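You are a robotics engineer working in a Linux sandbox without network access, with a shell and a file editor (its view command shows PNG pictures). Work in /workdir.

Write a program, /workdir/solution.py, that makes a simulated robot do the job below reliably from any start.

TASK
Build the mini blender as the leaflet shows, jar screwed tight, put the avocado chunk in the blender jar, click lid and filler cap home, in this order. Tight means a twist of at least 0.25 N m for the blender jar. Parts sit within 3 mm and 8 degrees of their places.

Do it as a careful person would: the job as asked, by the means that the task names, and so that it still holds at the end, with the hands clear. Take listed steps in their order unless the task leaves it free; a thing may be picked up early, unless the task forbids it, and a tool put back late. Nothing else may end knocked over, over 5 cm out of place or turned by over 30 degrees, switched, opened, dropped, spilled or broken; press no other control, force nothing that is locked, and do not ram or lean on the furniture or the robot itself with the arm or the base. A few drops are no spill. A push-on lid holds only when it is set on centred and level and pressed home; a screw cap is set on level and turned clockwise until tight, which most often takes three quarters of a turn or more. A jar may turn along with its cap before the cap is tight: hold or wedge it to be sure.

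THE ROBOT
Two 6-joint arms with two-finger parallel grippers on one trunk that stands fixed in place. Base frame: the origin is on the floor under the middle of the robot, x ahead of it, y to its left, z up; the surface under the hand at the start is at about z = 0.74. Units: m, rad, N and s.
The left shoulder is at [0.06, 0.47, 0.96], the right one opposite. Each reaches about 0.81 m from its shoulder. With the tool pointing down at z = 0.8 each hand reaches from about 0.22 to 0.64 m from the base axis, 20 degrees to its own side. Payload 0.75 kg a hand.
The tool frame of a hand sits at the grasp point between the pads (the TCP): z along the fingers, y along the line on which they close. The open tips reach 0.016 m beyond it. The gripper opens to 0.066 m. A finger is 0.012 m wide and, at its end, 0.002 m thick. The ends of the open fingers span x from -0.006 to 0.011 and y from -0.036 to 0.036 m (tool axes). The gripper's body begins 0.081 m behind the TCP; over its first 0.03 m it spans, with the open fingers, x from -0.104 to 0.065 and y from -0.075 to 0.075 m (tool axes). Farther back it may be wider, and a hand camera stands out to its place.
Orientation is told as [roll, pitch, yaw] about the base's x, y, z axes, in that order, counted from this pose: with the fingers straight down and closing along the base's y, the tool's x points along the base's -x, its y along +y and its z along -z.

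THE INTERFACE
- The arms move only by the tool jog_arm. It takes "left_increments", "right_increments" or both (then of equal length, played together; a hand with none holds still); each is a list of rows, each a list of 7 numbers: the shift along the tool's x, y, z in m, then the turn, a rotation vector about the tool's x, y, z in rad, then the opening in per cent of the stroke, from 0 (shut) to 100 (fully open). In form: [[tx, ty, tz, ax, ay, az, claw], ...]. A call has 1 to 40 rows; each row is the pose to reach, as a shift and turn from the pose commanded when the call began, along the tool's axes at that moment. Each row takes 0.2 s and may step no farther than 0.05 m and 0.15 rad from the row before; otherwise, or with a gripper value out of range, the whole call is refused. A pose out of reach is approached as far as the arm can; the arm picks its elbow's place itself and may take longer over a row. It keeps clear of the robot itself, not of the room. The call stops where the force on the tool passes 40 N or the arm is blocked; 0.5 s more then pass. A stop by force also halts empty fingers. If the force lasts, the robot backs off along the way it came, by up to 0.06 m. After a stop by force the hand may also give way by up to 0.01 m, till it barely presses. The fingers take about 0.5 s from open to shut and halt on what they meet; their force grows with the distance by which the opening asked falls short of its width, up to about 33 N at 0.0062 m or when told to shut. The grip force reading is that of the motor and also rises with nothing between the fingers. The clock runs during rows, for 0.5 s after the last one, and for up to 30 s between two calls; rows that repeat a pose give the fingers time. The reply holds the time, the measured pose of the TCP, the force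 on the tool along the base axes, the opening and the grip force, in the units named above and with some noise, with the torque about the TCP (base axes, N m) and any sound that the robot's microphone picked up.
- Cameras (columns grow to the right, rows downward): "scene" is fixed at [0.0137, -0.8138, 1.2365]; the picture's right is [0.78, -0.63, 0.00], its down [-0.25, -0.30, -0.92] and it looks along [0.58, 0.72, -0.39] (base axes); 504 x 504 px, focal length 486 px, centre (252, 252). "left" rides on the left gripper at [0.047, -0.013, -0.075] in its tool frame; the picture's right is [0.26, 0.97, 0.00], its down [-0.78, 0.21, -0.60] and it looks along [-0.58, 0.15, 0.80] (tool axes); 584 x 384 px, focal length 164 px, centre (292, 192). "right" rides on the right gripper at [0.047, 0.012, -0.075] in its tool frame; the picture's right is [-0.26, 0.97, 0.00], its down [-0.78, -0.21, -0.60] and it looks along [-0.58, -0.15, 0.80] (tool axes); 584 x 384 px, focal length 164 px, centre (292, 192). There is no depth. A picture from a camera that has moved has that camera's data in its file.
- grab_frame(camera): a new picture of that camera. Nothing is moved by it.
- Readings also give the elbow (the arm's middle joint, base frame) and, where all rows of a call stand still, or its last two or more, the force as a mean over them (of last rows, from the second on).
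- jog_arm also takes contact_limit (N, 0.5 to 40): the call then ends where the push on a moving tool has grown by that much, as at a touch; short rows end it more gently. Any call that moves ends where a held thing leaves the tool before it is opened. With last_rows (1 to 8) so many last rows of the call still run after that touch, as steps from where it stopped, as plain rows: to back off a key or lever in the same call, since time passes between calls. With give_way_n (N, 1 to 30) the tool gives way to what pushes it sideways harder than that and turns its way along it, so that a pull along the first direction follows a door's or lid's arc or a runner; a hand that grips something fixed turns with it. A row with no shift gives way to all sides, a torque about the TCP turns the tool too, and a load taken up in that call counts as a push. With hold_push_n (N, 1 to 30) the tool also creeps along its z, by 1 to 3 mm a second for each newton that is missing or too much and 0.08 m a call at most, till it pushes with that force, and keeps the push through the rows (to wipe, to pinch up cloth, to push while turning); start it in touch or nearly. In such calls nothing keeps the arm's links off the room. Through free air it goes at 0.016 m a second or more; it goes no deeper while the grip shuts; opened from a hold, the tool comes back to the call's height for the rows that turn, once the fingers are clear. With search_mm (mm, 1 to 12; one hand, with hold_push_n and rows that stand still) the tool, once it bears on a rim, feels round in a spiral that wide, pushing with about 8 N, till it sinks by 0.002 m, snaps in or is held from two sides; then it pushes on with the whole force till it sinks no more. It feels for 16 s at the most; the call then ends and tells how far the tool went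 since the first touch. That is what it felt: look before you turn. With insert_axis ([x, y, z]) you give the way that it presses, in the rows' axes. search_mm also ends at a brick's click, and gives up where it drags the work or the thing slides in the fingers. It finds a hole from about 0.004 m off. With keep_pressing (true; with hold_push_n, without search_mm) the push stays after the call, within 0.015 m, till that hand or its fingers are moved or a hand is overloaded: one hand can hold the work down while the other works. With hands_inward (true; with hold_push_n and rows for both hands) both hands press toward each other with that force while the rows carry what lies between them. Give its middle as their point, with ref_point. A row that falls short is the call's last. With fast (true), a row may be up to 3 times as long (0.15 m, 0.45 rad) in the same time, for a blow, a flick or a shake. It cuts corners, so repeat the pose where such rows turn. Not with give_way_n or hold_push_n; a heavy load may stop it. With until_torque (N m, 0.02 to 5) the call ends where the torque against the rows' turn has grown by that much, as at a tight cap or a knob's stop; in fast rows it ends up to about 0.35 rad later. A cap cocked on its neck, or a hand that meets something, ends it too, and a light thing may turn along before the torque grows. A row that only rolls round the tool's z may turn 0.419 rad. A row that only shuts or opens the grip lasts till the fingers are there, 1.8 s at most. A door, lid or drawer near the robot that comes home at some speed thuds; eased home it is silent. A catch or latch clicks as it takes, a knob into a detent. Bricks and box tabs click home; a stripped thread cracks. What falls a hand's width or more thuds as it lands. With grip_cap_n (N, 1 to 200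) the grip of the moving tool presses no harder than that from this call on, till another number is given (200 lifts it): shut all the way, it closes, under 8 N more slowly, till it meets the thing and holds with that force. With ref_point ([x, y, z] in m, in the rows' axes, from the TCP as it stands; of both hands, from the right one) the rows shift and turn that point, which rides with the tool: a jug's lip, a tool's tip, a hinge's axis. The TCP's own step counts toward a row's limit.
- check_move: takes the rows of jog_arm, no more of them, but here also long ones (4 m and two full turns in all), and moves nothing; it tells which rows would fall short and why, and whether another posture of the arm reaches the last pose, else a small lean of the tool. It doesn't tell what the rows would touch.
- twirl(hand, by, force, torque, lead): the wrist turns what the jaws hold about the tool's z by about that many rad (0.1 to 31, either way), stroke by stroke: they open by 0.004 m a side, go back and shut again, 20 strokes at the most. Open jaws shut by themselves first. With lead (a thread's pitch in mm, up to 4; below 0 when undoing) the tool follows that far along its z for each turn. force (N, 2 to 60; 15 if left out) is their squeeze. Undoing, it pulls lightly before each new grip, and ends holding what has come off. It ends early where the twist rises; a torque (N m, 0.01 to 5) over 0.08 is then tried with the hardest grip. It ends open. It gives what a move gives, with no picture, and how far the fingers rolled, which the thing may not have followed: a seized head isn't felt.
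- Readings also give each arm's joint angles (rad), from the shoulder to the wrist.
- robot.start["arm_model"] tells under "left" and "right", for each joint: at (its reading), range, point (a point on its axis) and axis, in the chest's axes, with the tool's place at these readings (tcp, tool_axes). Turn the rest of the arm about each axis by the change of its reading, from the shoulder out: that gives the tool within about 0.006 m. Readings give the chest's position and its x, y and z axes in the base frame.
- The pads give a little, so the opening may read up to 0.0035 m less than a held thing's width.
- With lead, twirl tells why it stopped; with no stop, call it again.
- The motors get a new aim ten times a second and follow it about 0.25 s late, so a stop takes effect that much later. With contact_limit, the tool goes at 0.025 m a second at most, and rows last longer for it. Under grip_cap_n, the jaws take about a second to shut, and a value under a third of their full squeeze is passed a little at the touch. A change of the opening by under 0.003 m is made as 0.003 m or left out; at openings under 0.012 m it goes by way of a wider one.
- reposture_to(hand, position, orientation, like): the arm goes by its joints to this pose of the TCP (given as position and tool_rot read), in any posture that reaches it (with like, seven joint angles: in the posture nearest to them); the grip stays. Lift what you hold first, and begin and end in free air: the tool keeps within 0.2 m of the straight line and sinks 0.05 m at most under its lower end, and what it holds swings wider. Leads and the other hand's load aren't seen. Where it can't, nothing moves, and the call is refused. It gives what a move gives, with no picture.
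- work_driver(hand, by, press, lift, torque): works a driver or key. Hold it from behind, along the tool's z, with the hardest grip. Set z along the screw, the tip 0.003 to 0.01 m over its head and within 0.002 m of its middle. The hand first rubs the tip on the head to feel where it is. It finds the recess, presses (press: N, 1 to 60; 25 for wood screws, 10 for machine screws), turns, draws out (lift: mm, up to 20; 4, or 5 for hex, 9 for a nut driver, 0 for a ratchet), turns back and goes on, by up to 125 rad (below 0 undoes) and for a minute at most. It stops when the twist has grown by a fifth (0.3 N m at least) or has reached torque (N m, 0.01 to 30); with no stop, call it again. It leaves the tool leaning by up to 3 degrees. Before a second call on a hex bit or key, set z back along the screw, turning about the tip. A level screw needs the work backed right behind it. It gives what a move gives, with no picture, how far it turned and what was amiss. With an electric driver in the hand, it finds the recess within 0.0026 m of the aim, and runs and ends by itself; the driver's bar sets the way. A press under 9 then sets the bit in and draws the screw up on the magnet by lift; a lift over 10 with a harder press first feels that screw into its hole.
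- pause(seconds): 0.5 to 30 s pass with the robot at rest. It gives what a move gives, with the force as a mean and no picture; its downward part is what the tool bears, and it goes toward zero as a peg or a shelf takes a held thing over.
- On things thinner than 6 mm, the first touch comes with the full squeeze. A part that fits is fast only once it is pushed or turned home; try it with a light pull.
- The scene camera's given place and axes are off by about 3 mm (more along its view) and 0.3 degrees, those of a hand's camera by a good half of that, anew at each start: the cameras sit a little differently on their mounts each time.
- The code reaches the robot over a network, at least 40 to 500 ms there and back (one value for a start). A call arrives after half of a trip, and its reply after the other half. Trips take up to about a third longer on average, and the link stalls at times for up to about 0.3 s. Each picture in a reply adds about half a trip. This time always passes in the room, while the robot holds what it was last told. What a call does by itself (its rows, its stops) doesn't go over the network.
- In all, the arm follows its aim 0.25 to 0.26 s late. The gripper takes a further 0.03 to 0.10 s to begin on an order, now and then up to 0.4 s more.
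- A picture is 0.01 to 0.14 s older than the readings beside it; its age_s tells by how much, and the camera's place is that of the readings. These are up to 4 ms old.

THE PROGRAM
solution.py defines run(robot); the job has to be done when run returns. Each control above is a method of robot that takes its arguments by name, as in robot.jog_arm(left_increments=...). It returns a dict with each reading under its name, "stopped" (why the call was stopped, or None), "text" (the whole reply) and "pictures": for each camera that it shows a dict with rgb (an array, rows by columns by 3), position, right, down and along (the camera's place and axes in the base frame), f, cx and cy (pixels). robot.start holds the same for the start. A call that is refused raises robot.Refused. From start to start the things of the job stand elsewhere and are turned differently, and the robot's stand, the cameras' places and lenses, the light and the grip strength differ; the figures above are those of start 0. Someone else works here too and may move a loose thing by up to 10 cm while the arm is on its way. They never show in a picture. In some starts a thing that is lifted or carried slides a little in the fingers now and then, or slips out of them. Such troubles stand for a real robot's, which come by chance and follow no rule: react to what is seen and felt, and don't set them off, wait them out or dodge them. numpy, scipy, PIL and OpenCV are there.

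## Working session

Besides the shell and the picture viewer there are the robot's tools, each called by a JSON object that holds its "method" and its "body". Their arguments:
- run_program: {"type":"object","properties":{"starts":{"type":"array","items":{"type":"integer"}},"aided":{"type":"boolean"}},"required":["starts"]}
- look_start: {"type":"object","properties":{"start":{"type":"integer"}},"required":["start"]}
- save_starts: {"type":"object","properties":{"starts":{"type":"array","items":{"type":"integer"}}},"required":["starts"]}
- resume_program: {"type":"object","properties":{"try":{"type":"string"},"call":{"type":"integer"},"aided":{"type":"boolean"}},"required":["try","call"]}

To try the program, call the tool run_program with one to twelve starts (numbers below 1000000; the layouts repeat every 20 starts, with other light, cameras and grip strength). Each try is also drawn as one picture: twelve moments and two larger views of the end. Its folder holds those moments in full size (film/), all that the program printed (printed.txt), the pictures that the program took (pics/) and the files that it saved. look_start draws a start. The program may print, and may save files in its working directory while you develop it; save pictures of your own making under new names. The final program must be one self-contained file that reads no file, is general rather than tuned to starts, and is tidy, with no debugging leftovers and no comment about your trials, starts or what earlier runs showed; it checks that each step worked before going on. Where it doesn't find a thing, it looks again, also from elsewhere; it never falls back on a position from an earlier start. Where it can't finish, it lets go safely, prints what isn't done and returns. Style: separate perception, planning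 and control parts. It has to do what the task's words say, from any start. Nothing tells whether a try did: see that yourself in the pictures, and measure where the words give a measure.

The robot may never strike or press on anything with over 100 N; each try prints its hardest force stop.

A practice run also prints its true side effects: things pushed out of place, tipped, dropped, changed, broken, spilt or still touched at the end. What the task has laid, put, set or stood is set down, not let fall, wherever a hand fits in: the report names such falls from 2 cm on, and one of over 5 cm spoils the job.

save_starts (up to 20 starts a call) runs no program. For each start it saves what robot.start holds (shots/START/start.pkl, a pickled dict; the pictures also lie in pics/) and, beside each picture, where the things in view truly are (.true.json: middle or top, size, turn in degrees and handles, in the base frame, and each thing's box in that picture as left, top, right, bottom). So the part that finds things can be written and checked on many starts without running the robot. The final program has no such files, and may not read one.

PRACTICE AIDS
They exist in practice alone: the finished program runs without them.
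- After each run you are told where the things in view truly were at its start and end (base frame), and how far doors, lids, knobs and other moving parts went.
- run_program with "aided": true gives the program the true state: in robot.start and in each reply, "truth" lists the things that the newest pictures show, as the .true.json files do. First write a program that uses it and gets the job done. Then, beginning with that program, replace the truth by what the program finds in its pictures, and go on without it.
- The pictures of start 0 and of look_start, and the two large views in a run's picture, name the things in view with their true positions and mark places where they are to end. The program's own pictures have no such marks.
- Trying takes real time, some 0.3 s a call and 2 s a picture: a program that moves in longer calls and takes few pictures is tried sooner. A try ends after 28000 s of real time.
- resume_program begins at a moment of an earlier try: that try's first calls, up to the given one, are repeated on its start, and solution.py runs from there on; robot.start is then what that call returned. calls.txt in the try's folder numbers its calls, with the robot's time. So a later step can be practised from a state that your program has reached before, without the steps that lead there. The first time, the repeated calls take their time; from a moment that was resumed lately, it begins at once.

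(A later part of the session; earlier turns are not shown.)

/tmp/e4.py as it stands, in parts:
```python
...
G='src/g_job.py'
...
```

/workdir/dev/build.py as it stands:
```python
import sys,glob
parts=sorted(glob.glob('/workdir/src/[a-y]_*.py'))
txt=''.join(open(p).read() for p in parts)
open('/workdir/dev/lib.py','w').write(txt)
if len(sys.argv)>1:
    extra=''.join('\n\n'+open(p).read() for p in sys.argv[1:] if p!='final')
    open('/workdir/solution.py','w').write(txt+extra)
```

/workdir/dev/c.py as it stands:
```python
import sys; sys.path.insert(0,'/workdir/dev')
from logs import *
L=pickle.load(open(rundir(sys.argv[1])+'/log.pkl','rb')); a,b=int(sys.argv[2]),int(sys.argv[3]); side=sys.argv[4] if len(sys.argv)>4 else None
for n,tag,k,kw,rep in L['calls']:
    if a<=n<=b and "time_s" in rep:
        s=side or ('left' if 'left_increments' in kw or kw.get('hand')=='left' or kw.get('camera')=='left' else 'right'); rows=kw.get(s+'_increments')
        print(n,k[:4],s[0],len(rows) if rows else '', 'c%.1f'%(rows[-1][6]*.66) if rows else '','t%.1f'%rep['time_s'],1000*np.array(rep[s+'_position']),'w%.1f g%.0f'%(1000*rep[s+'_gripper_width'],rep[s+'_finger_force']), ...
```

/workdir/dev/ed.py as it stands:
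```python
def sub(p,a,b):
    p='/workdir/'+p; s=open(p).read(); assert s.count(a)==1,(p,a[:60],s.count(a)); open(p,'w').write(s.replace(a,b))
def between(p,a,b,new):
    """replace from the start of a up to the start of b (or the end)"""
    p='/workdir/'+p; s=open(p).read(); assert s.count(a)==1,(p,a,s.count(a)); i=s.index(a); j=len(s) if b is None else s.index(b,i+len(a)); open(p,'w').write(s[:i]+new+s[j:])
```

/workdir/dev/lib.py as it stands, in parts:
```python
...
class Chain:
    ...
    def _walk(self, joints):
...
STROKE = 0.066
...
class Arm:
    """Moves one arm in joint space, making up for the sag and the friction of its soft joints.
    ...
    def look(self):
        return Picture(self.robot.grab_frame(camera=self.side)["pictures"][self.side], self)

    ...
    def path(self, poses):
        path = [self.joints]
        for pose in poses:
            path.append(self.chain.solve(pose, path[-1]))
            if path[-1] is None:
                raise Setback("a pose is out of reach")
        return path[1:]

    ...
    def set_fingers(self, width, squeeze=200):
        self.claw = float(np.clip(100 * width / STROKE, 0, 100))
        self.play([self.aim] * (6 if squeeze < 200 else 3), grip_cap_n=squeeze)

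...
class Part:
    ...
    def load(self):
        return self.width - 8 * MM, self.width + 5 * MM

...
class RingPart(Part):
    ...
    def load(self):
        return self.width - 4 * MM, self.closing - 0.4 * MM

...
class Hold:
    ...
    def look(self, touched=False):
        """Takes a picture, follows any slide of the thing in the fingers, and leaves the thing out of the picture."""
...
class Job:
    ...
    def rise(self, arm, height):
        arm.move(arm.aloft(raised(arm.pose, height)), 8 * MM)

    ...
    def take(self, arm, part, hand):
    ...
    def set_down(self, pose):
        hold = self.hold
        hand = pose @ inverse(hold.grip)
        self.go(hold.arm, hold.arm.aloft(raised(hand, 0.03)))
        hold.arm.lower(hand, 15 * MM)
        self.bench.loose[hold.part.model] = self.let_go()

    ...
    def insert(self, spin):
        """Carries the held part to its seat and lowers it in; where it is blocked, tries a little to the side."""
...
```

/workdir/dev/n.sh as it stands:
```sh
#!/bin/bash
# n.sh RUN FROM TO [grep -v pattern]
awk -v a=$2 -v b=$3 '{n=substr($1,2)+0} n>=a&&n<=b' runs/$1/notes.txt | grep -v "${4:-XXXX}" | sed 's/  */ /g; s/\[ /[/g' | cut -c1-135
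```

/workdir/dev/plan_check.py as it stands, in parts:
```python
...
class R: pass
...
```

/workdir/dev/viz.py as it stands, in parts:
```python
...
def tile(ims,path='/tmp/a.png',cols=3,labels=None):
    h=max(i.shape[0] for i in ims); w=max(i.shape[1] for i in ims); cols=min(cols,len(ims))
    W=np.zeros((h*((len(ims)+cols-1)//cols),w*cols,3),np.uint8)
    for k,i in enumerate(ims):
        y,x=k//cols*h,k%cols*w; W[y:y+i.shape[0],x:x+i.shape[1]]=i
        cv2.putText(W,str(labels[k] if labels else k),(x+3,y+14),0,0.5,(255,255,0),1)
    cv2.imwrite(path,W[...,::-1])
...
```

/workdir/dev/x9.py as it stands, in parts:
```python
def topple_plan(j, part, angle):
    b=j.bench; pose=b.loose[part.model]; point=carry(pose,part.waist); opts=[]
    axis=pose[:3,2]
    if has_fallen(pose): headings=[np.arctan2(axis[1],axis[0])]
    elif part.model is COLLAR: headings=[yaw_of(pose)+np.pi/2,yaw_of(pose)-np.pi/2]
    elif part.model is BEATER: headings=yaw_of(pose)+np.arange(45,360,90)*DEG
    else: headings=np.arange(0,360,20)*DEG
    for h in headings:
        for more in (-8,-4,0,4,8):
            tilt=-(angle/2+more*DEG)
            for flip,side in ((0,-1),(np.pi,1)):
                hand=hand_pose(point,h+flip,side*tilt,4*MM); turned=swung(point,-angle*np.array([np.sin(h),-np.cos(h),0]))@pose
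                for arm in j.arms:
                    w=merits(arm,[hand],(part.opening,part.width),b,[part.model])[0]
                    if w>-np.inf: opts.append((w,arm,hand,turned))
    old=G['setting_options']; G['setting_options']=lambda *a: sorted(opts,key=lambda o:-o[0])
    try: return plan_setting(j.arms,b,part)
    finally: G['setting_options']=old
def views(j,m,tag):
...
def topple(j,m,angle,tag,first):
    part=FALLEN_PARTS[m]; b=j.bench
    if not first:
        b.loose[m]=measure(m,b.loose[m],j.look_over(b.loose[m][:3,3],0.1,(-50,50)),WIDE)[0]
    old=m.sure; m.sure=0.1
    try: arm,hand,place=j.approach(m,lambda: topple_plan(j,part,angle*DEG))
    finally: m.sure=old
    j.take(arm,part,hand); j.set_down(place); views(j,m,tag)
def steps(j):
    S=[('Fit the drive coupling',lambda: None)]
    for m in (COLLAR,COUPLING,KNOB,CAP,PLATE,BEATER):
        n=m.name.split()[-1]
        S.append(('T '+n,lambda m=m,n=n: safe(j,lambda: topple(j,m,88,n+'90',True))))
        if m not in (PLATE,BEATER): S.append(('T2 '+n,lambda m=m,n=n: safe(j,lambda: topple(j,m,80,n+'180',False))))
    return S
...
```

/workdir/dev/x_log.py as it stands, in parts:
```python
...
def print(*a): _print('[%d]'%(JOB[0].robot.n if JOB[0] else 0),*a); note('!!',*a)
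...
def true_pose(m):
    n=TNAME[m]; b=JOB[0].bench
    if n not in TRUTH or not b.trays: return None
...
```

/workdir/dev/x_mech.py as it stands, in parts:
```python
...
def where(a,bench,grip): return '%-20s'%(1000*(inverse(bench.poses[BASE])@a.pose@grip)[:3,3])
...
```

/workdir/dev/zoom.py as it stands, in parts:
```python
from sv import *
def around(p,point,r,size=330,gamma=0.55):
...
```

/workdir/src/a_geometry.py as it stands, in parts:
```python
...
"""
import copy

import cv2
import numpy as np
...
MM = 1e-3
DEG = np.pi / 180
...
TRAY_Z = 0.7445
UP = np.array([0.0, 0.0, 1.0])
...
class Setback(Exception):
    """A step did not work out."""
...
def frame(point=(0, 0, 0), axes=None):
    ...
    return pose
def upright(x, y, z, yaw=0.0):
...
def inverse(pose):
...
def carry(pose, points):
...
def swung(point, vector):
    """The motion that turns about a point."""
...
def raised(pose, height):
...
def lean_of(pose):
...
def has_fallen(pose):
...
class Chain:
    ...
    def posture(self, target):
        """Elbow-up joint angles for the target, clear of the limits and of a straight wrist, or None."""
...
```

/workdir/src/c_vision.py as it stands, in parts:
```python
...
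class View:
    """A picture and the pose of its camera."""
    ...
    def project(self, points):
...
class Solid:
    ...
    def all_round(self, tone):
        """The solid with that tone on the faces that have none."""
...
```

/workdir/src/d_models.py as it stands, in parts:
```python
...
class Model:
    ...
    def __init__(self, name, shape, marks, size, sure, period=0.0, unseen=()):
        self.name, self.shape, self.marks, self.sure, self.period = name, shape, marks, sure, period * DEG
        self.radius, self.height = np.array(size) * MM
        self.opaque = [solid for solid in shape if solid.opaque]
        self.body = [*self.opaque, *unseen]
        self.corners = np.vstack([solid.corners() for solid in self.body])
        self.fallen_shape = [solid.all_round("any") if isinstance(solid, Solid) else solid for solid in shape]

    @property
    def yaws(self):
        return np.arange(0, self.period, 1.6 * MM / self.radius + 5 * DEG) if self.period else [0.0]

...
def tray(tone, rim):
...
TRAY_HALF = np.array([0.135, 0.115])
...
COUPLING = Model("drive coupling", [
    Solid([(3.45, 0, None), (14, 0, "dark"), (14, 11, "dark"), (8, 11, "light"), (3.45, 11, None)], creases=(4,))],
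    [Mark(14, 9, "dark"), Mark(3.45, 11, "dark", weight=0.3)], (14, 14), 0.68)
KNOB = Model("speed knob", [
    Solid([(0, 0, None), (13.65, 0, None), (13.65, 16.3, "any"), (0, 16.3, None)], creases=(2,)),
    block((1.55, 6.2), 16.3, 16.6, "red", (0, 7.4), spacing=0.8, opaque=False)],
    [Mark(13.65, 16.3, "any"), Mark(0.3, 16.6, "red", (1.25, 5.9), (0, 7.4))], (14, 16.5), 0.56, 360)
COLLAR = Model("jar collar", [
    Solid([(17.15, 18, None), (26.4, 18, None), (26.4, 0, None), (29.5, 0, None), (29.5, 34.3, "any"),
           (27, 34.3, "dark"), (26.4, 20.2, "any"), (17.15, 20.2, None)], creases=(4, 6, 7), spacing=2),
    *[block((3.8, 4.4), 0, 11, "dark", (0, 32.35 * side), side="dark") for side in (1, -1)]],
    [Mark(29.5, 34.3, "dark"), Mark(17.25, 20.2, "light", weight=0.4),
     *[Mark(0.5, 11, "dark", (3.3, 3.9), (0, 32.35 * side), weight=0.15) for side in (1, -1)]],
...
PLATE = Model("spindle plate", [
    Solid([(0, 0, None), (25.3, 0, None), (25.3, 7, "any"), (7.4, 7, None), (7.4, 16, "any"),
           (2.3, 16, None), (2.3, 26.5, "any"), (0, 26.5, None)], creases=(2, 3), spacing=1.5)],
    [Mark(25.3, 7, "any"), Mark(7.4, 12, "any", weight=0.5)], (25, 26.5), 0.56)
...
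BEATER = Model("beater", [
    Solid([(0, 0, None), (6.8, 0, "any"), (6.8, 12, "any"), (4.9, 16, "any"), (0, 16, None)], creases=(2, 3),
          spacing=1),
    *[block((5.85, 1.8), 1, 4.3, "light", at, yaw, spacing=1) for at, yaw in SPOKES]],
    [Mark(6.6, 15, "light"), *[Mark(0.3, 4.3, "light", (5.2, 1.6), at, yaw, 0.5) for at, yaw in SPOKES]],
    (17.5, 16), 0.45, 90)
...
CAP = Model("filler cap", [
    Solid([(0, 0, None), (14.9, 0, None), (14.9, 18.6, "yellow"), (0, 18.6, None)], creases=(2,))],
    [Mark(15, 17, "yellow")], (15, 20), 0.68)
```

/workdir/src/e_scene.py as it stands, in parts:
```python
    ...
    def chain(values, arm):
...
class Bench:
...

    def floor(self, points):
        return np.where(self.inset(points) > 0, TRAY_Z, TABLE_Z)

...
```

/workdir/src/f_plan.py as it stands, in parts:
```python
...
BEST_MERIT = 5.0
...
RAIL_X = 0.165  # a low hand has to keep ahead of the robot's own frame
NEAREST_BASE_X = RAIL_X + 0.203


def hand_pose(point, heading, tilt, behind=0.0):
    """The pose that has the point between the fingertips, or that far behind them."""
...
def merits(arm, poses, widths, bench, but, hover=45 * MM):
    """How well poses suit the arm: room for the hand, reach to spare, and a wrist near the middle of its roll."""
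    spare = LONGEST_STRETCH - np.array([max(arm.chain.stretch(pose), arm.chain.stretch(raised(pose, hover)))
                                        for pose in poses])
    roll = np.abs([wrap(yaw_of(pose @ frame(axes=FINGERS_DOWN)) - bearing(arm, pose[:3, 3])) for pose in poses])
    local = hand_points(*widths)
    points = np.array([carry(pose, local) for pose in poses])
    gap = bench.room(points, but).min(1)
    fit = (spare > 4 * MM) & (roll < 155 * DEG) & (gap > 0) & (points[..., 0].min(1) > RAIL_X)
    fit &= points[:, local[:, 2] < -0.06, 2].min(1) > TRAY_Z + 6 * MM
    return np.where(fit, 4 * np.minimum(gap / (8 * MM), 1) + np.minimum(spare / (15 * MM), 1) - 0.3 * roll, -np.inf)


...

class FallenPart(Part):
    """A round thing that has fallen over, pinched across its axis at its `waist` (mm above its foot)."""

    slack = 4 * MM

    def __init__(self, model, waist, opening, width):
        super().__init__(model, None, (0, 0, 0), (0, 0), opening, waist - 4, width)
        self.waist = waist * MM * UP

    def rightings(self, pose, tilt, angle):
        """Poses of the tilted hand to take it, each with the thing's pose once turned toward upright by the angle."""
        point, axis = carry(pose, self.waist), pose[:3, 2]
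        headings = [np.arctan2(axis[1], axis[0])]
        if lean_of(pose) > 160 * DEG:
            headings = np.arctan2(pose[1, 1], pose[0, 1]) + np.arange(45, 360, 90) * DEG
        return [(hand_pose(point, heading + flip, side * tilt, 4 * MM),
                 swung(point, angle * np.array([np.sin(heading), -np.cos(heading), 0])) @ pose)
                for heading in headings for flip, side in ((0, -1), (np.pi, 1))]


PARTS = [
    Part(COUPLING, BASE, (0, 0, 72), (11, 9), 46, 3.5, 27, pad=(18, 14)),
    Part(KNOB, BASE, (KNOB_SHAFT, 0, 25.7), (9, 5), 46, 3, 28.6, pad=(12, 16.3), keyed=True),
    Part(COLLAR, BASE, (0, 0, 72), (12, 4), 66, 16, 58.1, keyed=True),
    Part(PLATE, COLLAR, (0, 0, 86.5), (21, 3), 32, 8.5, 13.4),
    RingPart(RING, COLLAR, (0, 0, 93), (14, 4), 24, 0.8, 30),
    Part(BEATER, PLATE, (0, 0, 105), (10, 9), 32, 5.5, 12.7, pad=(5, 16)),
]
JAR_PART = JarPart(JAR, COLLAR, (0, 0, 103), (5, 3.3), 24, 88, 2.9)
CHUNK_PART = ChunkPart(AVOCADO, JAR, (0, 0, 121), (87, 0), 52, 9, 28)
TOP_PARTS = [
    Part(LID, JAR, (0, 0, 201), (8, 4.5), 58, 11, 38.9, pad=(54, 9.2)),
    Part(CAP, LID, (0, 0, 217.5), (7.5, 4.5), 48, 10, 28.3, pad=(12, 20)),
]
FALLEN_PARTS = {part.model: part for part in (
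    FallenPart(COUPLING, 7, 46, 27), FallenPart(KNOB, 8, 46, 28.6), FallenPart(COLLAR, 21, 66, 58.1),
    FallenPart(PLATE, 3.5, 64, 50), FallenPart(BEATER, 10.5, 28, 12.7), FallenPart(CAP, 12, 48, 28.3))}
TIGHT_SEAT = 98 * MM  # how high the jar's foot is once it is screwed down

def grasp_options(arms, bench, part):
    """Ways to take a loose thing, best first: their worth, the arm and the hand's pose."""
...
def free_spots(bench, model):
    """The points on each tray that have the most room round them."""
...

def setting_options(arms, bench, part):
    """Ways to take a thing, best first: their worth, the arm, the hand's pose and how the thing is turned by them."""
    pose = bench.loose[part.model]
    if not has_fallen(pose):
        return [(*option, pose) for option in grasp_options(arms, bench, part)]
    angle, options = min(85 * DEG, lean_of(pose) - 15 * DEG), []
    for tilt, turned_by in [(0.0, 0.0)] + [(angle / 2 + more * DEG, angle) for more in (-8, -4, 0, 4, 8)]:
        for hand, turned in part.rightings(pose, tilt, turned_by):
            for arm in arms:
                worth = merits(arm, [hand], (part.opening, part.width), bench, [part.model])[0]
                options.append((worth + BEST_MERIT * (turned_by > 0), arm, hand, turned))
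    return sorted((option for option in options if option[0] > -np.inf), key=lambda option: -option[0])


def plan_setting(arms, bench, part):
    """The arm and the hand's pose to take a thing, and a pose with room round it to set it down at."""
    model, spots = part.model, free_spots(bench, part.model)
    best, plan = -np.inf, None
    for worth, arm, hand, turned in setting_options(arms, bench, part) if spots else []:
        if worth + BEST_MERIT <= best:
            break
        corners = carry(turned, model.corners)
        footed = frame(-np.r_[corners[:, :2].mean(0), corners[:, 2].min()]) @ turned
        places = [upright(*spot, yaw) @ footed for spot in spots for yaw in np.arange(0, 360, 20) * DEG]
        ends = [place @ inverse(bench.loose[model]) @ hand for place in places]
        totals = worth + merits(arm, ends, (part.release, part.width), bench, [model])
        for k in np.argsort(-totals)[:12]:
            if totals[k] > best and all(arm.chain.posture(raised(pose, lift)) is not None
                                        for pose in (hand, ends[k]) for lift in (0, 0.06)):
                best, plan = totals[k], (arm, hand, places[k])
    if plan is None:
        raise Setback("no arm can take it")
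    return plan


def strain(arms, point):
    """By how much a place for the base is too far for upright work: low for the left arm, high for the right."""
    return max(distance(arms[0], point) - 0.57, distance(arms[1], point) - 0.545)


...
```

View /tmp/a.png

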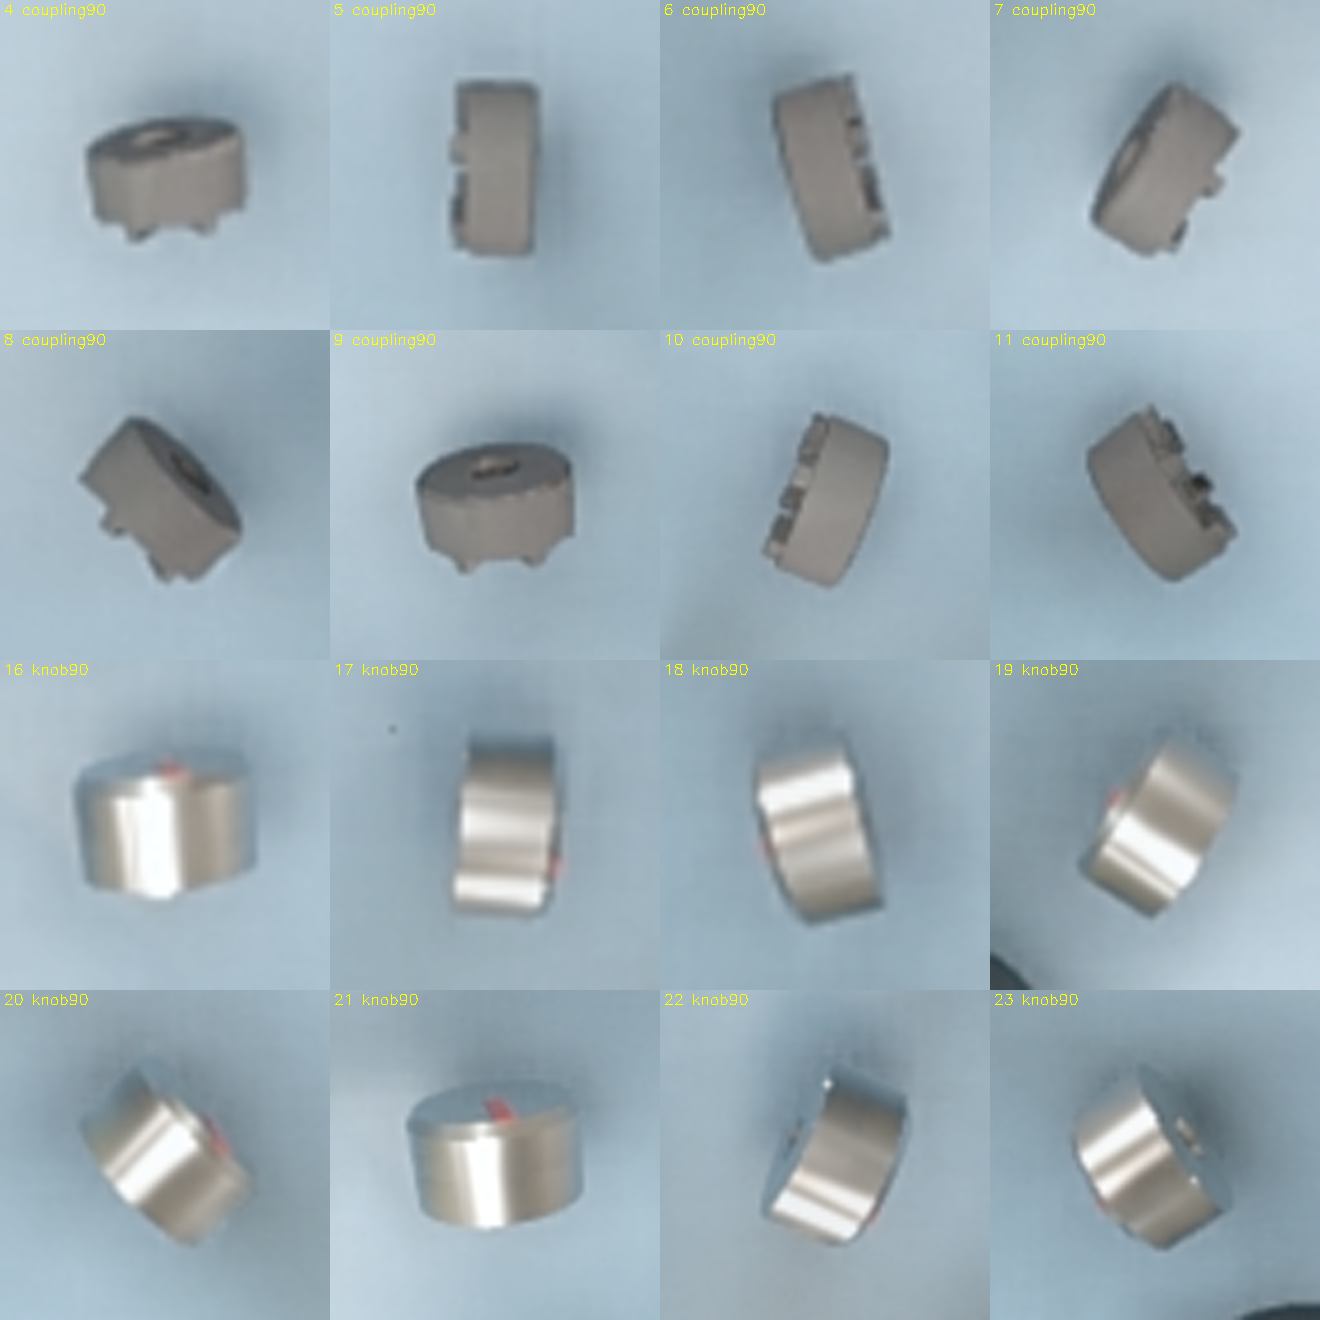

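```bash
cd /workdir; python3 - <<'E'
import sys; sys.path.insert(0,'dev')
from ed import *
sub('src/d_models.py','''        self.opaque = [solid for solid in shape if solid.opaque]
        self.body = [*self.opaque, *unseen]
        self.corners = np.vstack([solid.corners() for solid in self.body])
        self.fallen_shape = [solid.all_round("any") if isinstance(solid, Solid) else solid for solid in shape]
''','''        self.fallen_shape = [solid.all_round("any") if isinstance(solid, Solid) else solid for solid in shape]
        self.opaque = [solid for solid in self.fallen_shape if solid.opaque]
        self.body = [*self.opaque, *unseen]
        self.corners = np.vstack([solid.corners() for solid in self.body])
''')
sub('src/f_plan.py','''    fit &= points[:, local[:, 2] < -0.06, 2].min(1) > TRAY_Z + 6 * MM
''','''    body = points[:, local[:, 2] < -0.06]
    fit &= np.all(body[..., 2] > TRAY_Z + 6 * MM + CLUTTER * bench.beyond(body), axis=1)
''')
sub('src/f_plan.py','''NEAREST_BASE_X = RAIL_X + 0.203
''','''NEAREST_BASE_X = RAIL_X + 0.203
CLUTTER = 0.06  # how high the hand's body stays over whatever lies behind the trays
STEEPEST_LEAN = 48 * DEG  # of a hand that works near the table
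''')
sub('src/e_scene.py','''    def floor(self, points):''','''    def beyond(self, points):
        """Which of the points lie at or behind the far ends of the trays."""
        return points[..., 0] > max(tray[0, 3] for tray in self.trays) + TRAY_HALF[0] - 20 * MM

    def floor(self, points):''')
between('src/f_plan.py','class FallenPart(Part):','PARTS = [','''class FallenPart(Part):
    """A round thing that has fallen over, pinched across its axis at its `waist` (mm above its foot).

    Let go at a lean of up to `rocking` degrees, it rocks onto its foot.
    """

    slack = 4 * MM

    def __init__(self, model, waist, opening, width, rocking):
        super().__init__(model, None, (0, 0, 0), (0, 0), opening, waist - 4, width)
        self.waist, self.rocking = waist * MM * UP, rocking * DEG

    def turns(self, pose):
        """The angles by which to turn it toward upright, each with the hand's tilts that allow it."""
        angles = lean_of(pose) - np.arange(self.rocking, 0, -15 * DEG)
        if angles[0] > 2 * STEEPEST_LEAN:
            angles = np.array([72, 85]) * DEG
        return [(0.0, np.array([0, 10, -10, 20, -20]) * DEG),
                *[(angle, np.arange(angle - STEEPEST_LEAN, STEEPEST_LEAN, 5 * DEG)) for angle in angles]]

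    def headings(self, pose):
        """The directions in which its top may be swung up."""
        if lean_of(pose) < 160 * DEG:
            return [np.arctan2(pose[1, 2], pose[0, 2])]
        return np.arctan2(pose[1, 1], pose[0, 1]) + np.arange(0, 360, 20) * DEG

    def pinches(self, pose):
        return [carry(pose, self.waist)]

    def rightings(self, pose):
        """Angles to turn it by, each with a pose of the hand to take it and the thing's pose once it is turned."""
        for heading, point, (angle, tilts) in product(self.headings(pose), self.pinches(pose), self.turns(pose)):
            turned = swung(point, angle * np.array([np.sin(heading), -np.cos(heading), 0])) @ pose
            for tilt, (flip, side) in product(tilts, ((0, -1), (np.pi, 1))):
                yield angle, hand_pose(point, heading + flip, side * tilt, 4 * MM), turned


''')
between('src/f_plan.py','FALLEN_PARTS = {','TIGHT_SEAT','''FALLEN_PARTS = {part.model: part for part in (
    FallenPart(COUPLING, 7, 46, 27, 42), FallenPart(KNOB, 8, 46, 28.6, 38), FallenPart(COLLAR, 21, 66, 58.1, 38),
    FallenPart(PLATE, 3.5, 64, 50, 62), FallenPart(BEATER, 10.5, 28, 12.7, 48), FallenPart(CAP, 12, 48, 28.3, 25))}
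''')
between('src/f_plan.py','def setting_options','def strain(','''def setting_options(arms, bench, part):
    """Ways to take a thing, best first: their worth, the arm, the hand's pose and how the thing is turned by them."""
    pose = bench.loose[part.model]
    if not has_fallen(pose):
        return [(*option, pose) for option in grasp_options(arms, bench, part)]
    angles, hands, poses = zip(*part.rightings(pose))
    gains = np.where(np.array(angles) > 0, BEST_MERIT + 2 * np.array(angles), 0)
    options = [(worth, arm, hand, turned) for arm in arms for worth, hand, turned in
               zip(gains + merits(arm, hands, (part.opening, part.width), bench, [part.model]), hands, poses)]
    return sorted((option for option in options if option[0] > -np.inf), key=lambda option: -option[0])


def plan_setting(arms, bench, part):
    """The arm and the hand's pose to take a thing, and a pose with room round it to set it down at.

    A thing that still lies on its side there had best point its top toward the robot.
    """
    model, spots = part.model, free_spots(bench, part.model)
    best, plan = -np.inf, None
    for worth, arm, hand, turned in setting_options(arms, bench, part) if spots else []:
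        if worth + BEST_MERIT <= best + 1.5:
            break
        corners = carry(turned, model.corners)
        footed = frame(-np.r_[corners[:, :2].mean(0), corners[:, 2].min()]) @ turned
        places = [upright(*spot, yaw) @ footed for spot in spots for yaw in np.arange(0, 360, 20) * DEG]
        ends = [place @ inverse(bench.loose[model]) @ hand for place in places]
        totals = worth + merits(arm, ends, (part.release, part.width), bench, [model])
        if lean_of(turned) > 70 * DEG:
            totals -= 1 + np.array(places)[:, 0, 2]
        for k in np.argsort(-totals)[:12]:
            if totals[k] > best and all(arm.chain.posture(raised(pose, lift)) is not None
                                        for pose in (hand, ends[k]) for lift in (0, 0.06)):
                best, plan = totals[k], (arm, hand, places[k])
    if plan is None:
        raise Setback("no arm can take it")
    return plan


''')
sub('src/a_geometry.py','import copy\n','import copy\nfrom itertools import product\n')
E
python3 dev/build.py; cat dev/pc2.py; cd dev; time python3 pc2.py 2>&1 | tail -40
```

```text
exec(open('/workdir/dev/plan_check.py').read().split("for s in map")[0])
s=8
r=R(); r.start=pickle.load(open(f'/workdir/shots/{s}/start.pkl','rb')); arms=[Arm(r,h) for h in('left','right')]; d={}
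print(arms[0].chain.limits.T*57.3)
for f in glob.glob(f'/workdir/shots/{s}/pics/*.true.json'):
    T=json.load(open(f)); T=T if isinstance(T,list) else T.get('things',T); d.update({t['name']:t for t in T if 'centre' in t})
b=Bench([upright(*d[n]['centre'][:2],TABLE_Z,(d[n]['yaw']+90)*DEG) for n in('blue drying tray','pink drying tray')])
for n,m in NAMES.items():
    if n in d: t=d[n]; b.loose[m]=upright(*t['centre'][:2],b.floor(np.array(t['centre'])),(t['yaw']+90)*DEG)@frame((0.021*(m is BASE),-0.016*(m is JAR),0))
b.loose[BASE]=work_place(arms,b); b.loose.pop(COUPLING)
def show(pl,m):
    a,h,P=pl; e=P@inverse(b.loose[m])@h
    return '%s t%.0f>%.0f L%.0f'%(a.side[0],180-lean_of(h)/DEG,180-lean_of(e)/DEG,lean_of(P)/DEG)
t0=time.time(); pl=plan_setting(arms,b,PARTS[1]); print(show(pl,KNOB),1000*pl[2][:3,3],time.time()-t0)
for m,L in ((KNOB,90),(KNOB,180),(COLLAR,90),(COLLAR,180),(PLATE,139),(BEATER,117)):
    keep=b.loose[m]
    for xy in ((0.33,0.12),(0.45,-0.0),(0.27,0.03)):
        out=[]; t0=time.time()
        for yaw in range(0,360,45):
            rest=frame(axes=turn((0,L*DEG,0))@turn((0,0,45*DEG))); rest=raised(rest,-carry(rest,m.corners)[:,2].min())
            b.loose[m]=upright(*xy,b.floor(np.array(xy)),yaw*DEG)@rest
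            try: out.append(show(plan_setting(arms,b,FALLEN_PARTS[m]),m))
            except Setback: out.append('FAIL')
        print(m.name[-6:],L,xy,' | '.join(out),'%.0fs'%(time.time()-t0))
    b.loose[m]=keep
[[-175. -104.    2. -175. -105. -175.]
 [ 175.   70.  178.  175.  126.  175.]]
l t0>0 L0 [335. 172. 744.] 0.36501479148864746
d knob 90 (0.33, 0.12) l t19>48 L23 | l t4>48 L38 | l t44>38 L8 | l t9>43 L38 | l t44>38 L8 | r t44>38 L8 | l t4>48 L38 | l t9>43 L38 3s
d knob 90 (0.45, -0.0) FAIL | FAIL | l t24>43 L23 | FAIL | l t10>10 L90 | FAIL | l t20>20 L90 | FAIL 1s
d knob 90 (0.27, 0.03) FAIL | l t24>43 L23 | FAIL | FAIL | l t9>43 L38 | r t10>10 L90 | l t9>43 L38 | FAIL 0s
d knob 180 (0.33, 0.12) l t42>43 L95 | l t42>43 L95 | l t42>43 L95 | l t42>43 L95 | l t42>43 L95 | l t42>43 L95 | l t42>43 L95 | l t42>43 L95 5s
d knob 180 (0.45, -0.0) l t34>38 L108 | l t34>38 L108 | l t29>43 L108 | l t29>43 L108 | l t34>38 L108 | l t34>38 L108 | l t29>43 L108 | l t29>43 L108 2s
d knob 180 (0.27, 0.03) l t29>43 L108 | l t29>43 L108 | l t29>43 L108 | l t29>43 L108 | l t29>43 L108 | l t29>43 L108 | l t29>43 L108 | l t29>43 L108 2s
collar 90 (0.33, 0.12) l t39>43 L8 | l t34>48 L8 | l t34>48 L8 | l t19>48 L23 | l t34>48 L8 | r t34>48 L8 | l t14>38 L38 | l t14>38 L38 2s
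collar 90 (0.45, -0.0) l t20>20 L90 | FAIL | l t34>48 L8 | FAIL | FAIL | r t4>48 L38 | FAIL | FAIL 0s
collar 90 (0.27, 0.03) l t4>48 L38 | l t34>48 L8 | l t34>48 L8 | l t10>10 L90 | l t4>48 L38 | r t10>10 L90 | l t4>48 L38 | l t9>43 L38 1s
collar 180 (0.33, 0.12) l t42>43 L95 | l t42>43 L95 | l t37>48 L95 | r t37>48 L95 | l t42>43 L95 | l t42>43 L95 | l t37>48 L95 | r t37>48 L95 8s
collar 180 (0.45, -0.0) FAIL | l t24>48 L108 | l t24>48 L108 | l t24>48 L108 | FAIL | l t24>48 L108 | l t24>48 L108 | l t24>48 L108 3s
collar 180 (0.27, 0.03) l t24>48 L108 | l t37>48 L95 | l t37>48 L95 | l t37>48 L95 | l t24>48 L108 | l t37>48 L95 | l t37>48 L95 | l t37>48 L95 3s
 plate 139 (0.33, 0.12) l t34>43 L62 | l t29>48 L62 | l t29>48 L62 | l t10>10 L139 | l t44>48 L47 | r t29>48 L62 | r t29>48 L62 | l t10>10 L139 2s
 plate 139 (0.45, -0.0) l t10>10 L139 | r t10>10 L139 | l t20>20 L139 | FAIL | l t10>10 L139 | r t10>10 L139 | FAIL | FAIL 1s
 plate 139 (0.27, 0.03) l t10>10 L139 | l t29>48 L62 | l t29>48 L62 | l t10>10 L139 | l t10>10 L139 | r t10>10 L139 | l t10>10 L139 | l t10>10 L139 1s
beater 117 (0.33, 0.12) l t26>43 L48 | l t21>48 L48 | l t41>43 L33 | l t0>0 L117 | l t41>43 L33 | r t41>43 L33 | l t0>0 L117 | l t0>0 L117 3s
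beater 117 (0.45, -0.0) FAIL | FAIL | l t10>10 L117 | FAIL | FAIL | FAIL | l t20>20 L117 | FAIL 0s
beater 117 (0.27, 0.03) FAIL | FAIL | FAIL | FAIL | l t10>10 L117 | r t10>10 L117 | l t21>48 L48 | FAIL 1s
real	0m37.299s
user	0m37.035s
sys	0m0.432s
```

```bash
cd /workdir; python3 - <<'E'
import sys; sys.path.insert(0,'dev')
from ed import *
between('dev/x9.py','    for h in headings:','    old=G[','''    C=[(hand_pose(point,h+flip,-side*tilt,4*MM),swung(point,-angle*np.array([np.sin(h),-np.cos(h),0]))@pose) for h in headings for tilt in np.arange(angle-48*DEG,48*DEG,4*DEG) for flip,side in ((0,-1),(np.pi,1))]
    for arm in j.arms:
        opts+=[(w,arm,*c) for w,c in zip(merits(arm,[c[0] for c in C],(part.opening,part.width),b,[part.model]),C) if w>-np.inf]
''')
sub('dev/x9.py','topple(j,m,88,','topple(j,m,{PLATE:92,BEATER:92}.get(m,76),')
sub('dev/x9.py','topple(j,m,80,','topple(j,m,62,')
sub('dev/x9.py','''    j.take(arm,part,hand); j.set_down(place); views(j,m,tag)''','''    j.take(arm,part,hand); j.set_down(place)
    p=b.loose[m]; L={PLATE:139,BEATER:117}.get(m,90 if first else 180)*DEG; h=np.arctan2(p[1,2],p[0,2])
    p=swung(carry(p,m.height/2*UP),(L-lean_of(p))*np.array([-np.sin(h),np.cos(h),0]))@p
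    p=raised(p,TRAY_Z-carry(p,m.corners)[:,2].min()); j.rise(arm,0.03); arm.set_fingers(STROKE); arm.look()
    p[:2,3]+=true_pose(m)[:2,3]-carry(p,m.height/2*UP)[:2]; b.loose[m]=p
    views(j,m,tag)''')
sub('dev/x9.py','''    if not first:
''','''    if not first:
        if not has_fallen(b.loose[m]): return
''')
sub('dev/x9.py','(COLLAR,COUPLING,KNOB,CAP,PLATE,BEATER)','(COUPLING,KNOB,COLLAR,CAP,PLATE,BEATER)')
E
python3 dev/build.py dev/x_log.py dev/x9.py
```

```text
(no output)
```

{"method": "resume_program", "body": {"try": "034_start14", "call": 39, "aided": true}}

```text
start 14: the program ran to its end; ended at 789 s after 358 calls; force stops 1, the hardest at 40 N; side effects: none; picture: runs/036_start14/film.png
truly, at the start (base frame, m): jar collar middle [0.45, 0.247, 0.762], turned -30.0 degrees; spindle plate middle [0.545, 0.352, 0.758], turned -70.0 degrees; sealing ring middle [0.537, 0.245, 0.748], turned -90.0 degrees; drive coupling middle [0.37, 0.237, 0.751], turned -90.0 degrees; speed knob middle [0.47, 0.342, 0.753], turned -171.0 degrees; blunt beater middle [0.351, 0.444, 0.748], turned -51.0 degrees; blender jar middle [0.529, -0.16, 0.799], turned -89.0 degrees; avocado chunk middle [0.393, -0.075, 0.757], turned 116.0 degrees; blender jar top [0.529, -0.175, 0.759], turned 91.0 degrees; jar lid middle [0.434, -0.181, 0.755], turned -89.0 degrees; filler cap middle [0.354, -0.192, 0.754], turned -89.0 degrees; mini blender base middle [0.495, 0.072, 0.782], turned -90.0 degrees; blue drying tray middle [0.455, 0.297, 0.747], turned -90.0 degrees; pink drying tray middle [0.453, -0.131, 0.746], turned -89.0 degrees
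truly, at the end (base frame, m): jar collar middle [0.451, 0.246, 0.762], turned -30.0 degrees; spindle plate middle [0.546, 0.351, 0.758], turned -70.0 degrees; sealing ring middle [0.538, 0.244, 0.748], turned -90.0 degrees; drive coupling middle [0.376, 0.322, 0.751], turned 17.0 degrees; speed knob middle [0.468, -0.081, 0.752], turned 73.0 degrees; blunt beater middle [0.351, 0.444, 0.748], turned -51.0 degrees; blender jar middle [0.539, -0.161, 0.799], turned -91.0 degrees; avocado chunk middle [0.402, -0.076, 0.757], turned 115.0 degrees; jar lid middle [0.442, -0.182, 0.755], turned -90.0 degrees; filler cap middle [0.363, -0.13, 0.759], turned 68.0 degrees; blue drying tray middle [0.456, 0.296, 0.747], turned -90.0 degrees; brush cushion middle [0.533, -0.647, 0.746], turned -5.0 degrees; hair towel middle [0.652, -0.411, 0.761], its own corners [[0.728, -0.335, 0.743], [0.66, -0.392, 0.743], [0.513, -0.357, 0.778], [0.616, -0.534, 0.746]], 28% lying open; yellow t-shirt middle [0.672, 0.333, 0.771], its own corners (two of the hem, then the upper outer ends) [[0.751, 0.337, 0.741], [0.679, 0.329, 0.741], [0.623, 0.431, 0.741], [0.727, 0.256, 0.741]], the middle of its top edge [0.589, 0.355, 0.745], 21% lying open; pink drying tray middle [0.463, -0.131, 0.746], turned -90.0 degrees; brush frame middle [0.673, -0.647, 0.744], turned 2.0 degrees
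coupling90 3 10 [0.38, 0.298, 0.758] 110.0 90 belief lean 90
coupling180 16 23 [0.377, 0.322, 0.751] 17.0 180 belief lean 180
knob90 27 34 [0.462, 0.349, 0.759] 8.0 88 belief lean 90
knob180 40 47 [0.462, -0.084, 0.752] 73.0 180 belief lean 180
[290] trouble no arm can take it
cap90 51 58 [0.357, -0.134, 0.759] 68.0 90 belief lean 90
[370] trouble something is in the fingers' way
[391] trouble something is in the fingers' way
[393] trouble no arm can take it
[397] The job is done.
```

```bash
cd /workdir; dev/n.sh 036_start14 286 400 'cand' | head -40; cd dev; python3 zoom.py 036 coupling180,knob180,cap90; python3 -c "
import cv2; im=cv2.imread('/tmp/a.png'); cv2.imwrite('/tmp/a.png',cv2.resize(im,None,fx=0.62,fy=0.62,interpolation=cv2.INTER_AREA))"
```

```text
[290] ===== T collar t=592
[290] !! trouble no arm can take it
[292] ===== T2 collar t=595
[292] ===== T cap t=595
[296] see #48 filler cap 0.85 [1.5 -4.4 0. ] err [-0.8 -1. 0.1] tilt 0/0
[305] glide [0.2 -0.1 -0.3] F2 w48.1
[318] glide [0.9 -0.6 0.5] F1 w28.3
[322] MOVED filler cap [0.363, -0.132, 0.759] -> [0.357, -0.134, 0.759] yaw 65.0 68.0 tilt 90
[352] ===== T2 cap t=712
[362] MOVED blender jar [0.531, -0.164, 0.799] -> [0.535, -0.163, 0.799] yaw -90.0 -91.0 tilt 0
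[363] see #61 filler cap 0.77 [2.6 1.4 -0.1] err [7. -3.7 8.8] tilt 92/90
[366] stopped: stopped in row 7 (right hand): the force on the tool passed its limit at 40 N (the readings are from after the stop); th
[370] glide [13.3 12.2 62. ] F8 w48.1
[370] !! trouble something is in the fingers' way
[372] ===== T plate t=747
[377] see #62 spindle plate 0.92 [3.1 -2.1 0.8] err [2.3 -1.5 1.3] tilt 0/0
[391] glide [-0.2 -1.1 4.4] F6 w65.5
[391] !! trouble something is in the fingers' way
[393] ===== T beater t=779
[393] !! trouble no arm can take it
[395] ===== Clear the hands t=782
[397] !! The job is done.
[397] cpu 19
```

View /tmp/a.png

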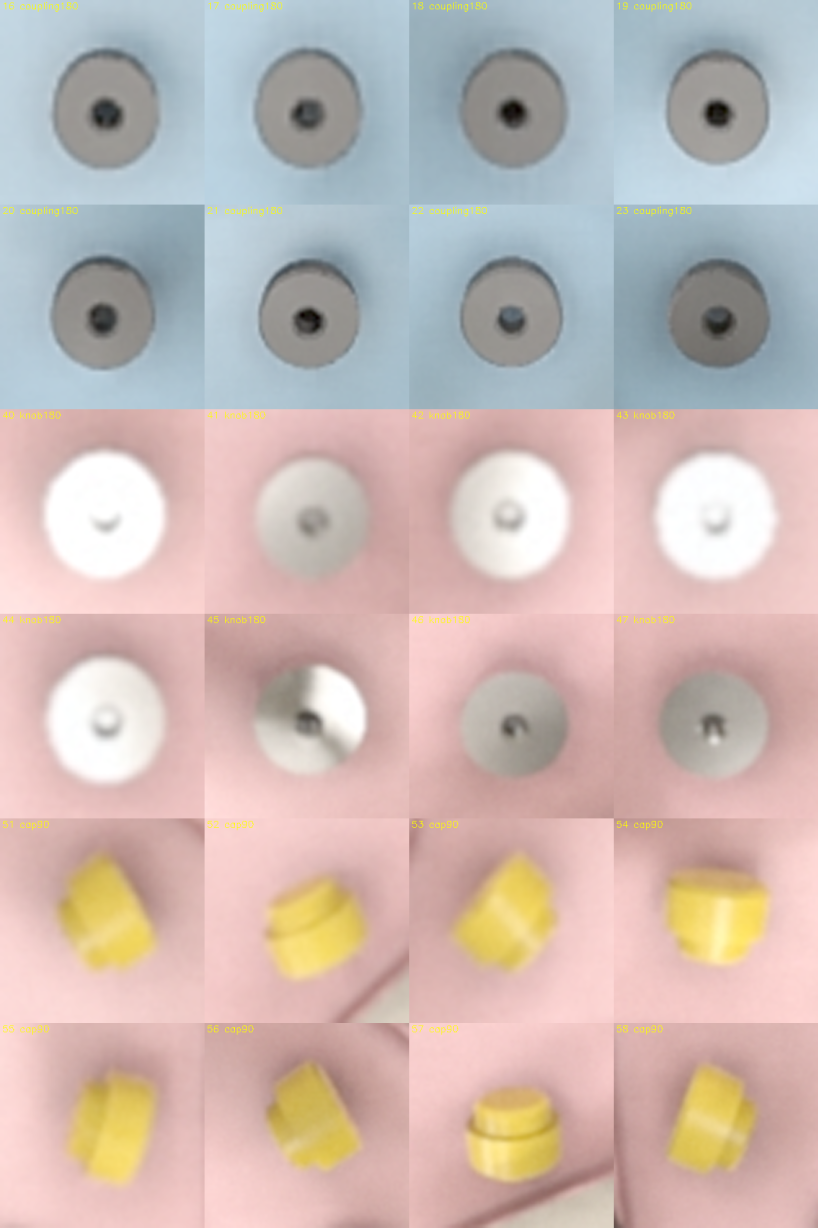

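```bash
cd /workdir; python3 dev/c.py 036_start14 359 367; ls runs/036_start14/film; python3 - <<'E'
import sys; sys.path.insert(0,'dev')
from sv import *
L,pics=load('036_start14'); p=pics[61]; T=p.tool; print(T*[1,1,1,1000]*[[100,100,100,1]]); ch=p.arm.chain; print(1000*ch._walk(p.joints)[2], p.joints/DEG)
for nm,c in (('jar',(0.531,-0.164,0.854)),('base',(0.516,0.072,0.824)),('lid',(0.434,-0.181,0.767))): print(nm,1000*carry(inverse(T),np.array(c)))
print(1000*carry(inverse(T),ch._walk(p.joints)[2]))
im=[cv2.resize(cv2.imread(f)[40:400,60:420],None,fx=1.8,fy=1.8)[...,::-1] for f in sorted(glob.glob('runs/036_start14/film/*'))[-3:-1]]
tile([(255*(i/255.)**0.6).astype(np.uint8) for i in im],cols=2)
E
```

```text
360 jog_ r 3 c66.0 t727.0 [ 366.  -132.2  882.4] w65.9 g0 [ 1.  0. -2.] 
361 jog_ r 27 c66.0 t733.1 [ 363.  -132.6  880.2] w65.9 g0 [-3. -3.  1.] 
362 jog_ r 6 c66.0 t734.9 [ 369.8 -125.8  835. ] w65.9 g0 [-11.  -7.  33.] 
364 jog_ r 3 c48.0 t736.5 [ 370.3 -124.8  835. ] w48.1 g0 [-11.  -7.  34.] 
365 jog_ r 7 c48.0 t738.6 [ 373.7 -122.5  830.2] w48.1 g0 [-9. -5. 36.] 
366 jog_ r 7 c48.0 t740.7 [ 376.4 -120.3  829.2] w48.1 g0 [-2. -1.  0.] stopped in row 7 (right hand): the force on the tool passed its limit 
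367 repo r   t741.5 [ 376.8 -120.4  829. ] w48.1 g0 [ 2.  1. -1.] 
00_110s.png
01_132s.png
02_157s.png
03_202s.png
04_237s.png
05_279s.png
06_336s.png
07_399s.png
08_469s.png
09_587s.png
10_695s.png
11_789s.png
[[ -75.2   38.9  -53.2  362.9]
 [  30.7   92.1   23.8 -129.6]
 [  58.3    1.6  -81.2  836.8]
 [   0.     0.     0.  1000. ]]
[[  60.8 -469.4  916.4]
 [  61.  -469.2  964.5]
 [ 258.4 -327.8 1150.4]
 [ 399.  -227.4 1049.4]
 [ 469.2 -177.2  999. ]
 [ 413.4 -152.2  914. ]] [35.2 41.  78.7 31.6 79.3 42.8]
jar [-127.    33.9 -111.7]
base [-60.7 245.  -23.1]
lid [-110.   -20.8    6.6]
[[ 169.3 -429.1   15.1]
 [ 197.2 -428.1  -24. ]
 [ 200.5 -218.2 -246.4]
 [  66.8  -72.7 -215.2]
 [  -0.     0.  -199.7]
 [   0.1    0.   -95. ]]
```

View /tmp/a.png

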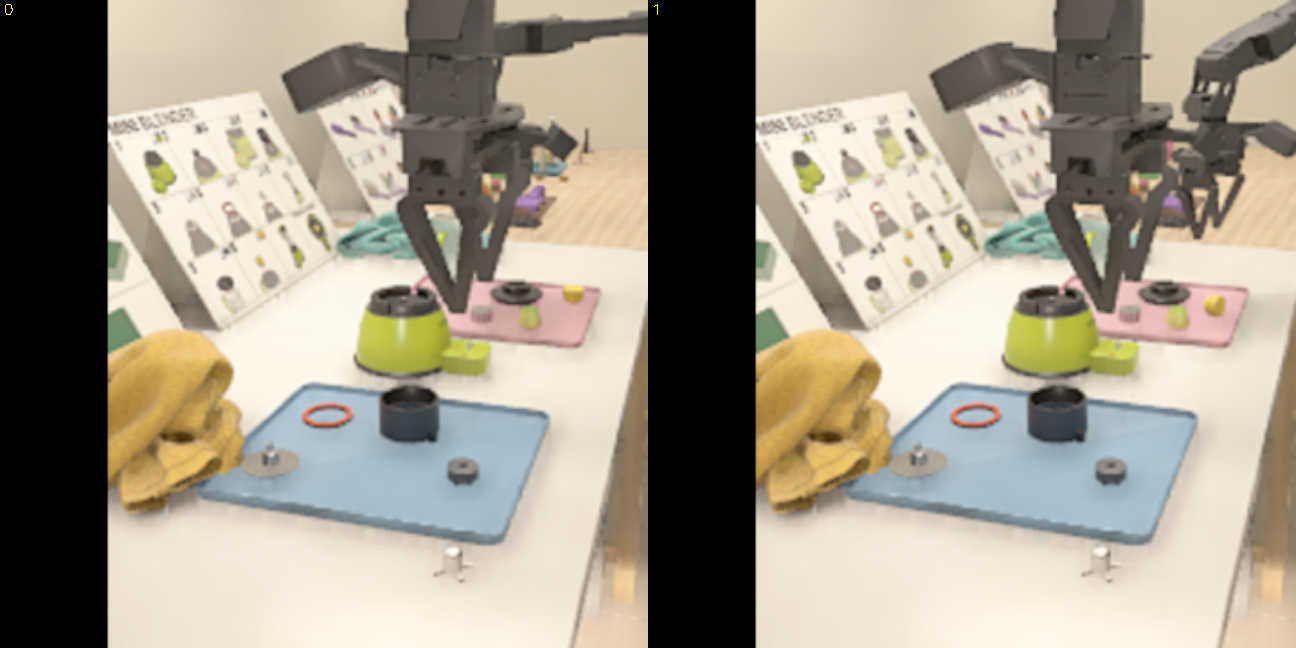

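```bash
cd /workdir/dev; python3 - <<'E'
from sv import *
ims=[]
for s in (0,1,3,5,9,10,13):
    st=pickle.load(open(f'/workdir/shots/{s}/start.pkl','rb')); print(s,np.round(st['pictures']['scene']['position'],2).tolist(),st['right_position'],st['right_tool_rot'])
for s,side in ((0,'right'),(int(sys.argv[1]) if len(sys.argv)>1 else 1,'right')):
    st=pickle.load(open(f'/workdir/shots/{s}/start.pkl','rb')); r=R(); r.start=st; a=Arm(r,side); v=View(st['pictures']['scene'])
    c=v.project(carry(a.pose,np.array([-0.04,0,-0.1]))); h=105; k=3.3; o=np.rint(c-h).astype(int)
    im=np.pad((255*(np.asarray(st['pictures']['scene']['rgb'])/255.)**0.5).astype(np.uint8),((200,200),(200,200),(0,0)))[o[1]+200:o[1]+200+2*h,o[0]+200:o[0]+200+2*h]
    im=cv2.resize(im,None,fx=k,fy=k,interpolation=cv2.INTER_CUBIC)
    for x in range(-160,81,20):
        for z in range(-220,21,20):
            u=(v.project(carry(a.pose,np.array([x,0,z])*MM))-o+0.5)*k; cv2.circle(im,tuple(np.rint(u).astype(int)),2,(255,0,0) if x%100==0 or z%100==0 else (0,255,255),-1)
    ims.append(im)
tile(ims,cols=2)
E
```

```text
0 [0.01, -0.81, 1.24] [0.3647, -0.2023, 1.0329] [-0.011, 0.012, 0.005]
1 [0.07, -1.2, 1.28] [0.3121, -0.1649, 1.0545] [-0.012, 0.009, 0.005]
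3 [0.23, -0.74, 1.28] [0.35, -0.0411, 1.0018] [-0.014, 0.01, 0.007]
5 [0.04, 0.91, 1.2] [0.2658, -0.1127, 1.0622] [-0.014, 0.007, 0.005]
9 [-0.04, -1.1, 1.38] [0.3264, -0.1334, 1.0036] [-0.012, 0.009, 0.005]
10 [0.2, -0.78, 1.18] [0.3392, -0.0974, 1.0409] [-0.012, 0.009, 0.003]
13 [0.19, 0.99, 1.09] [0.3752, -0.1814, 1.0036] [-0.009, 0.01, 0.005]
```

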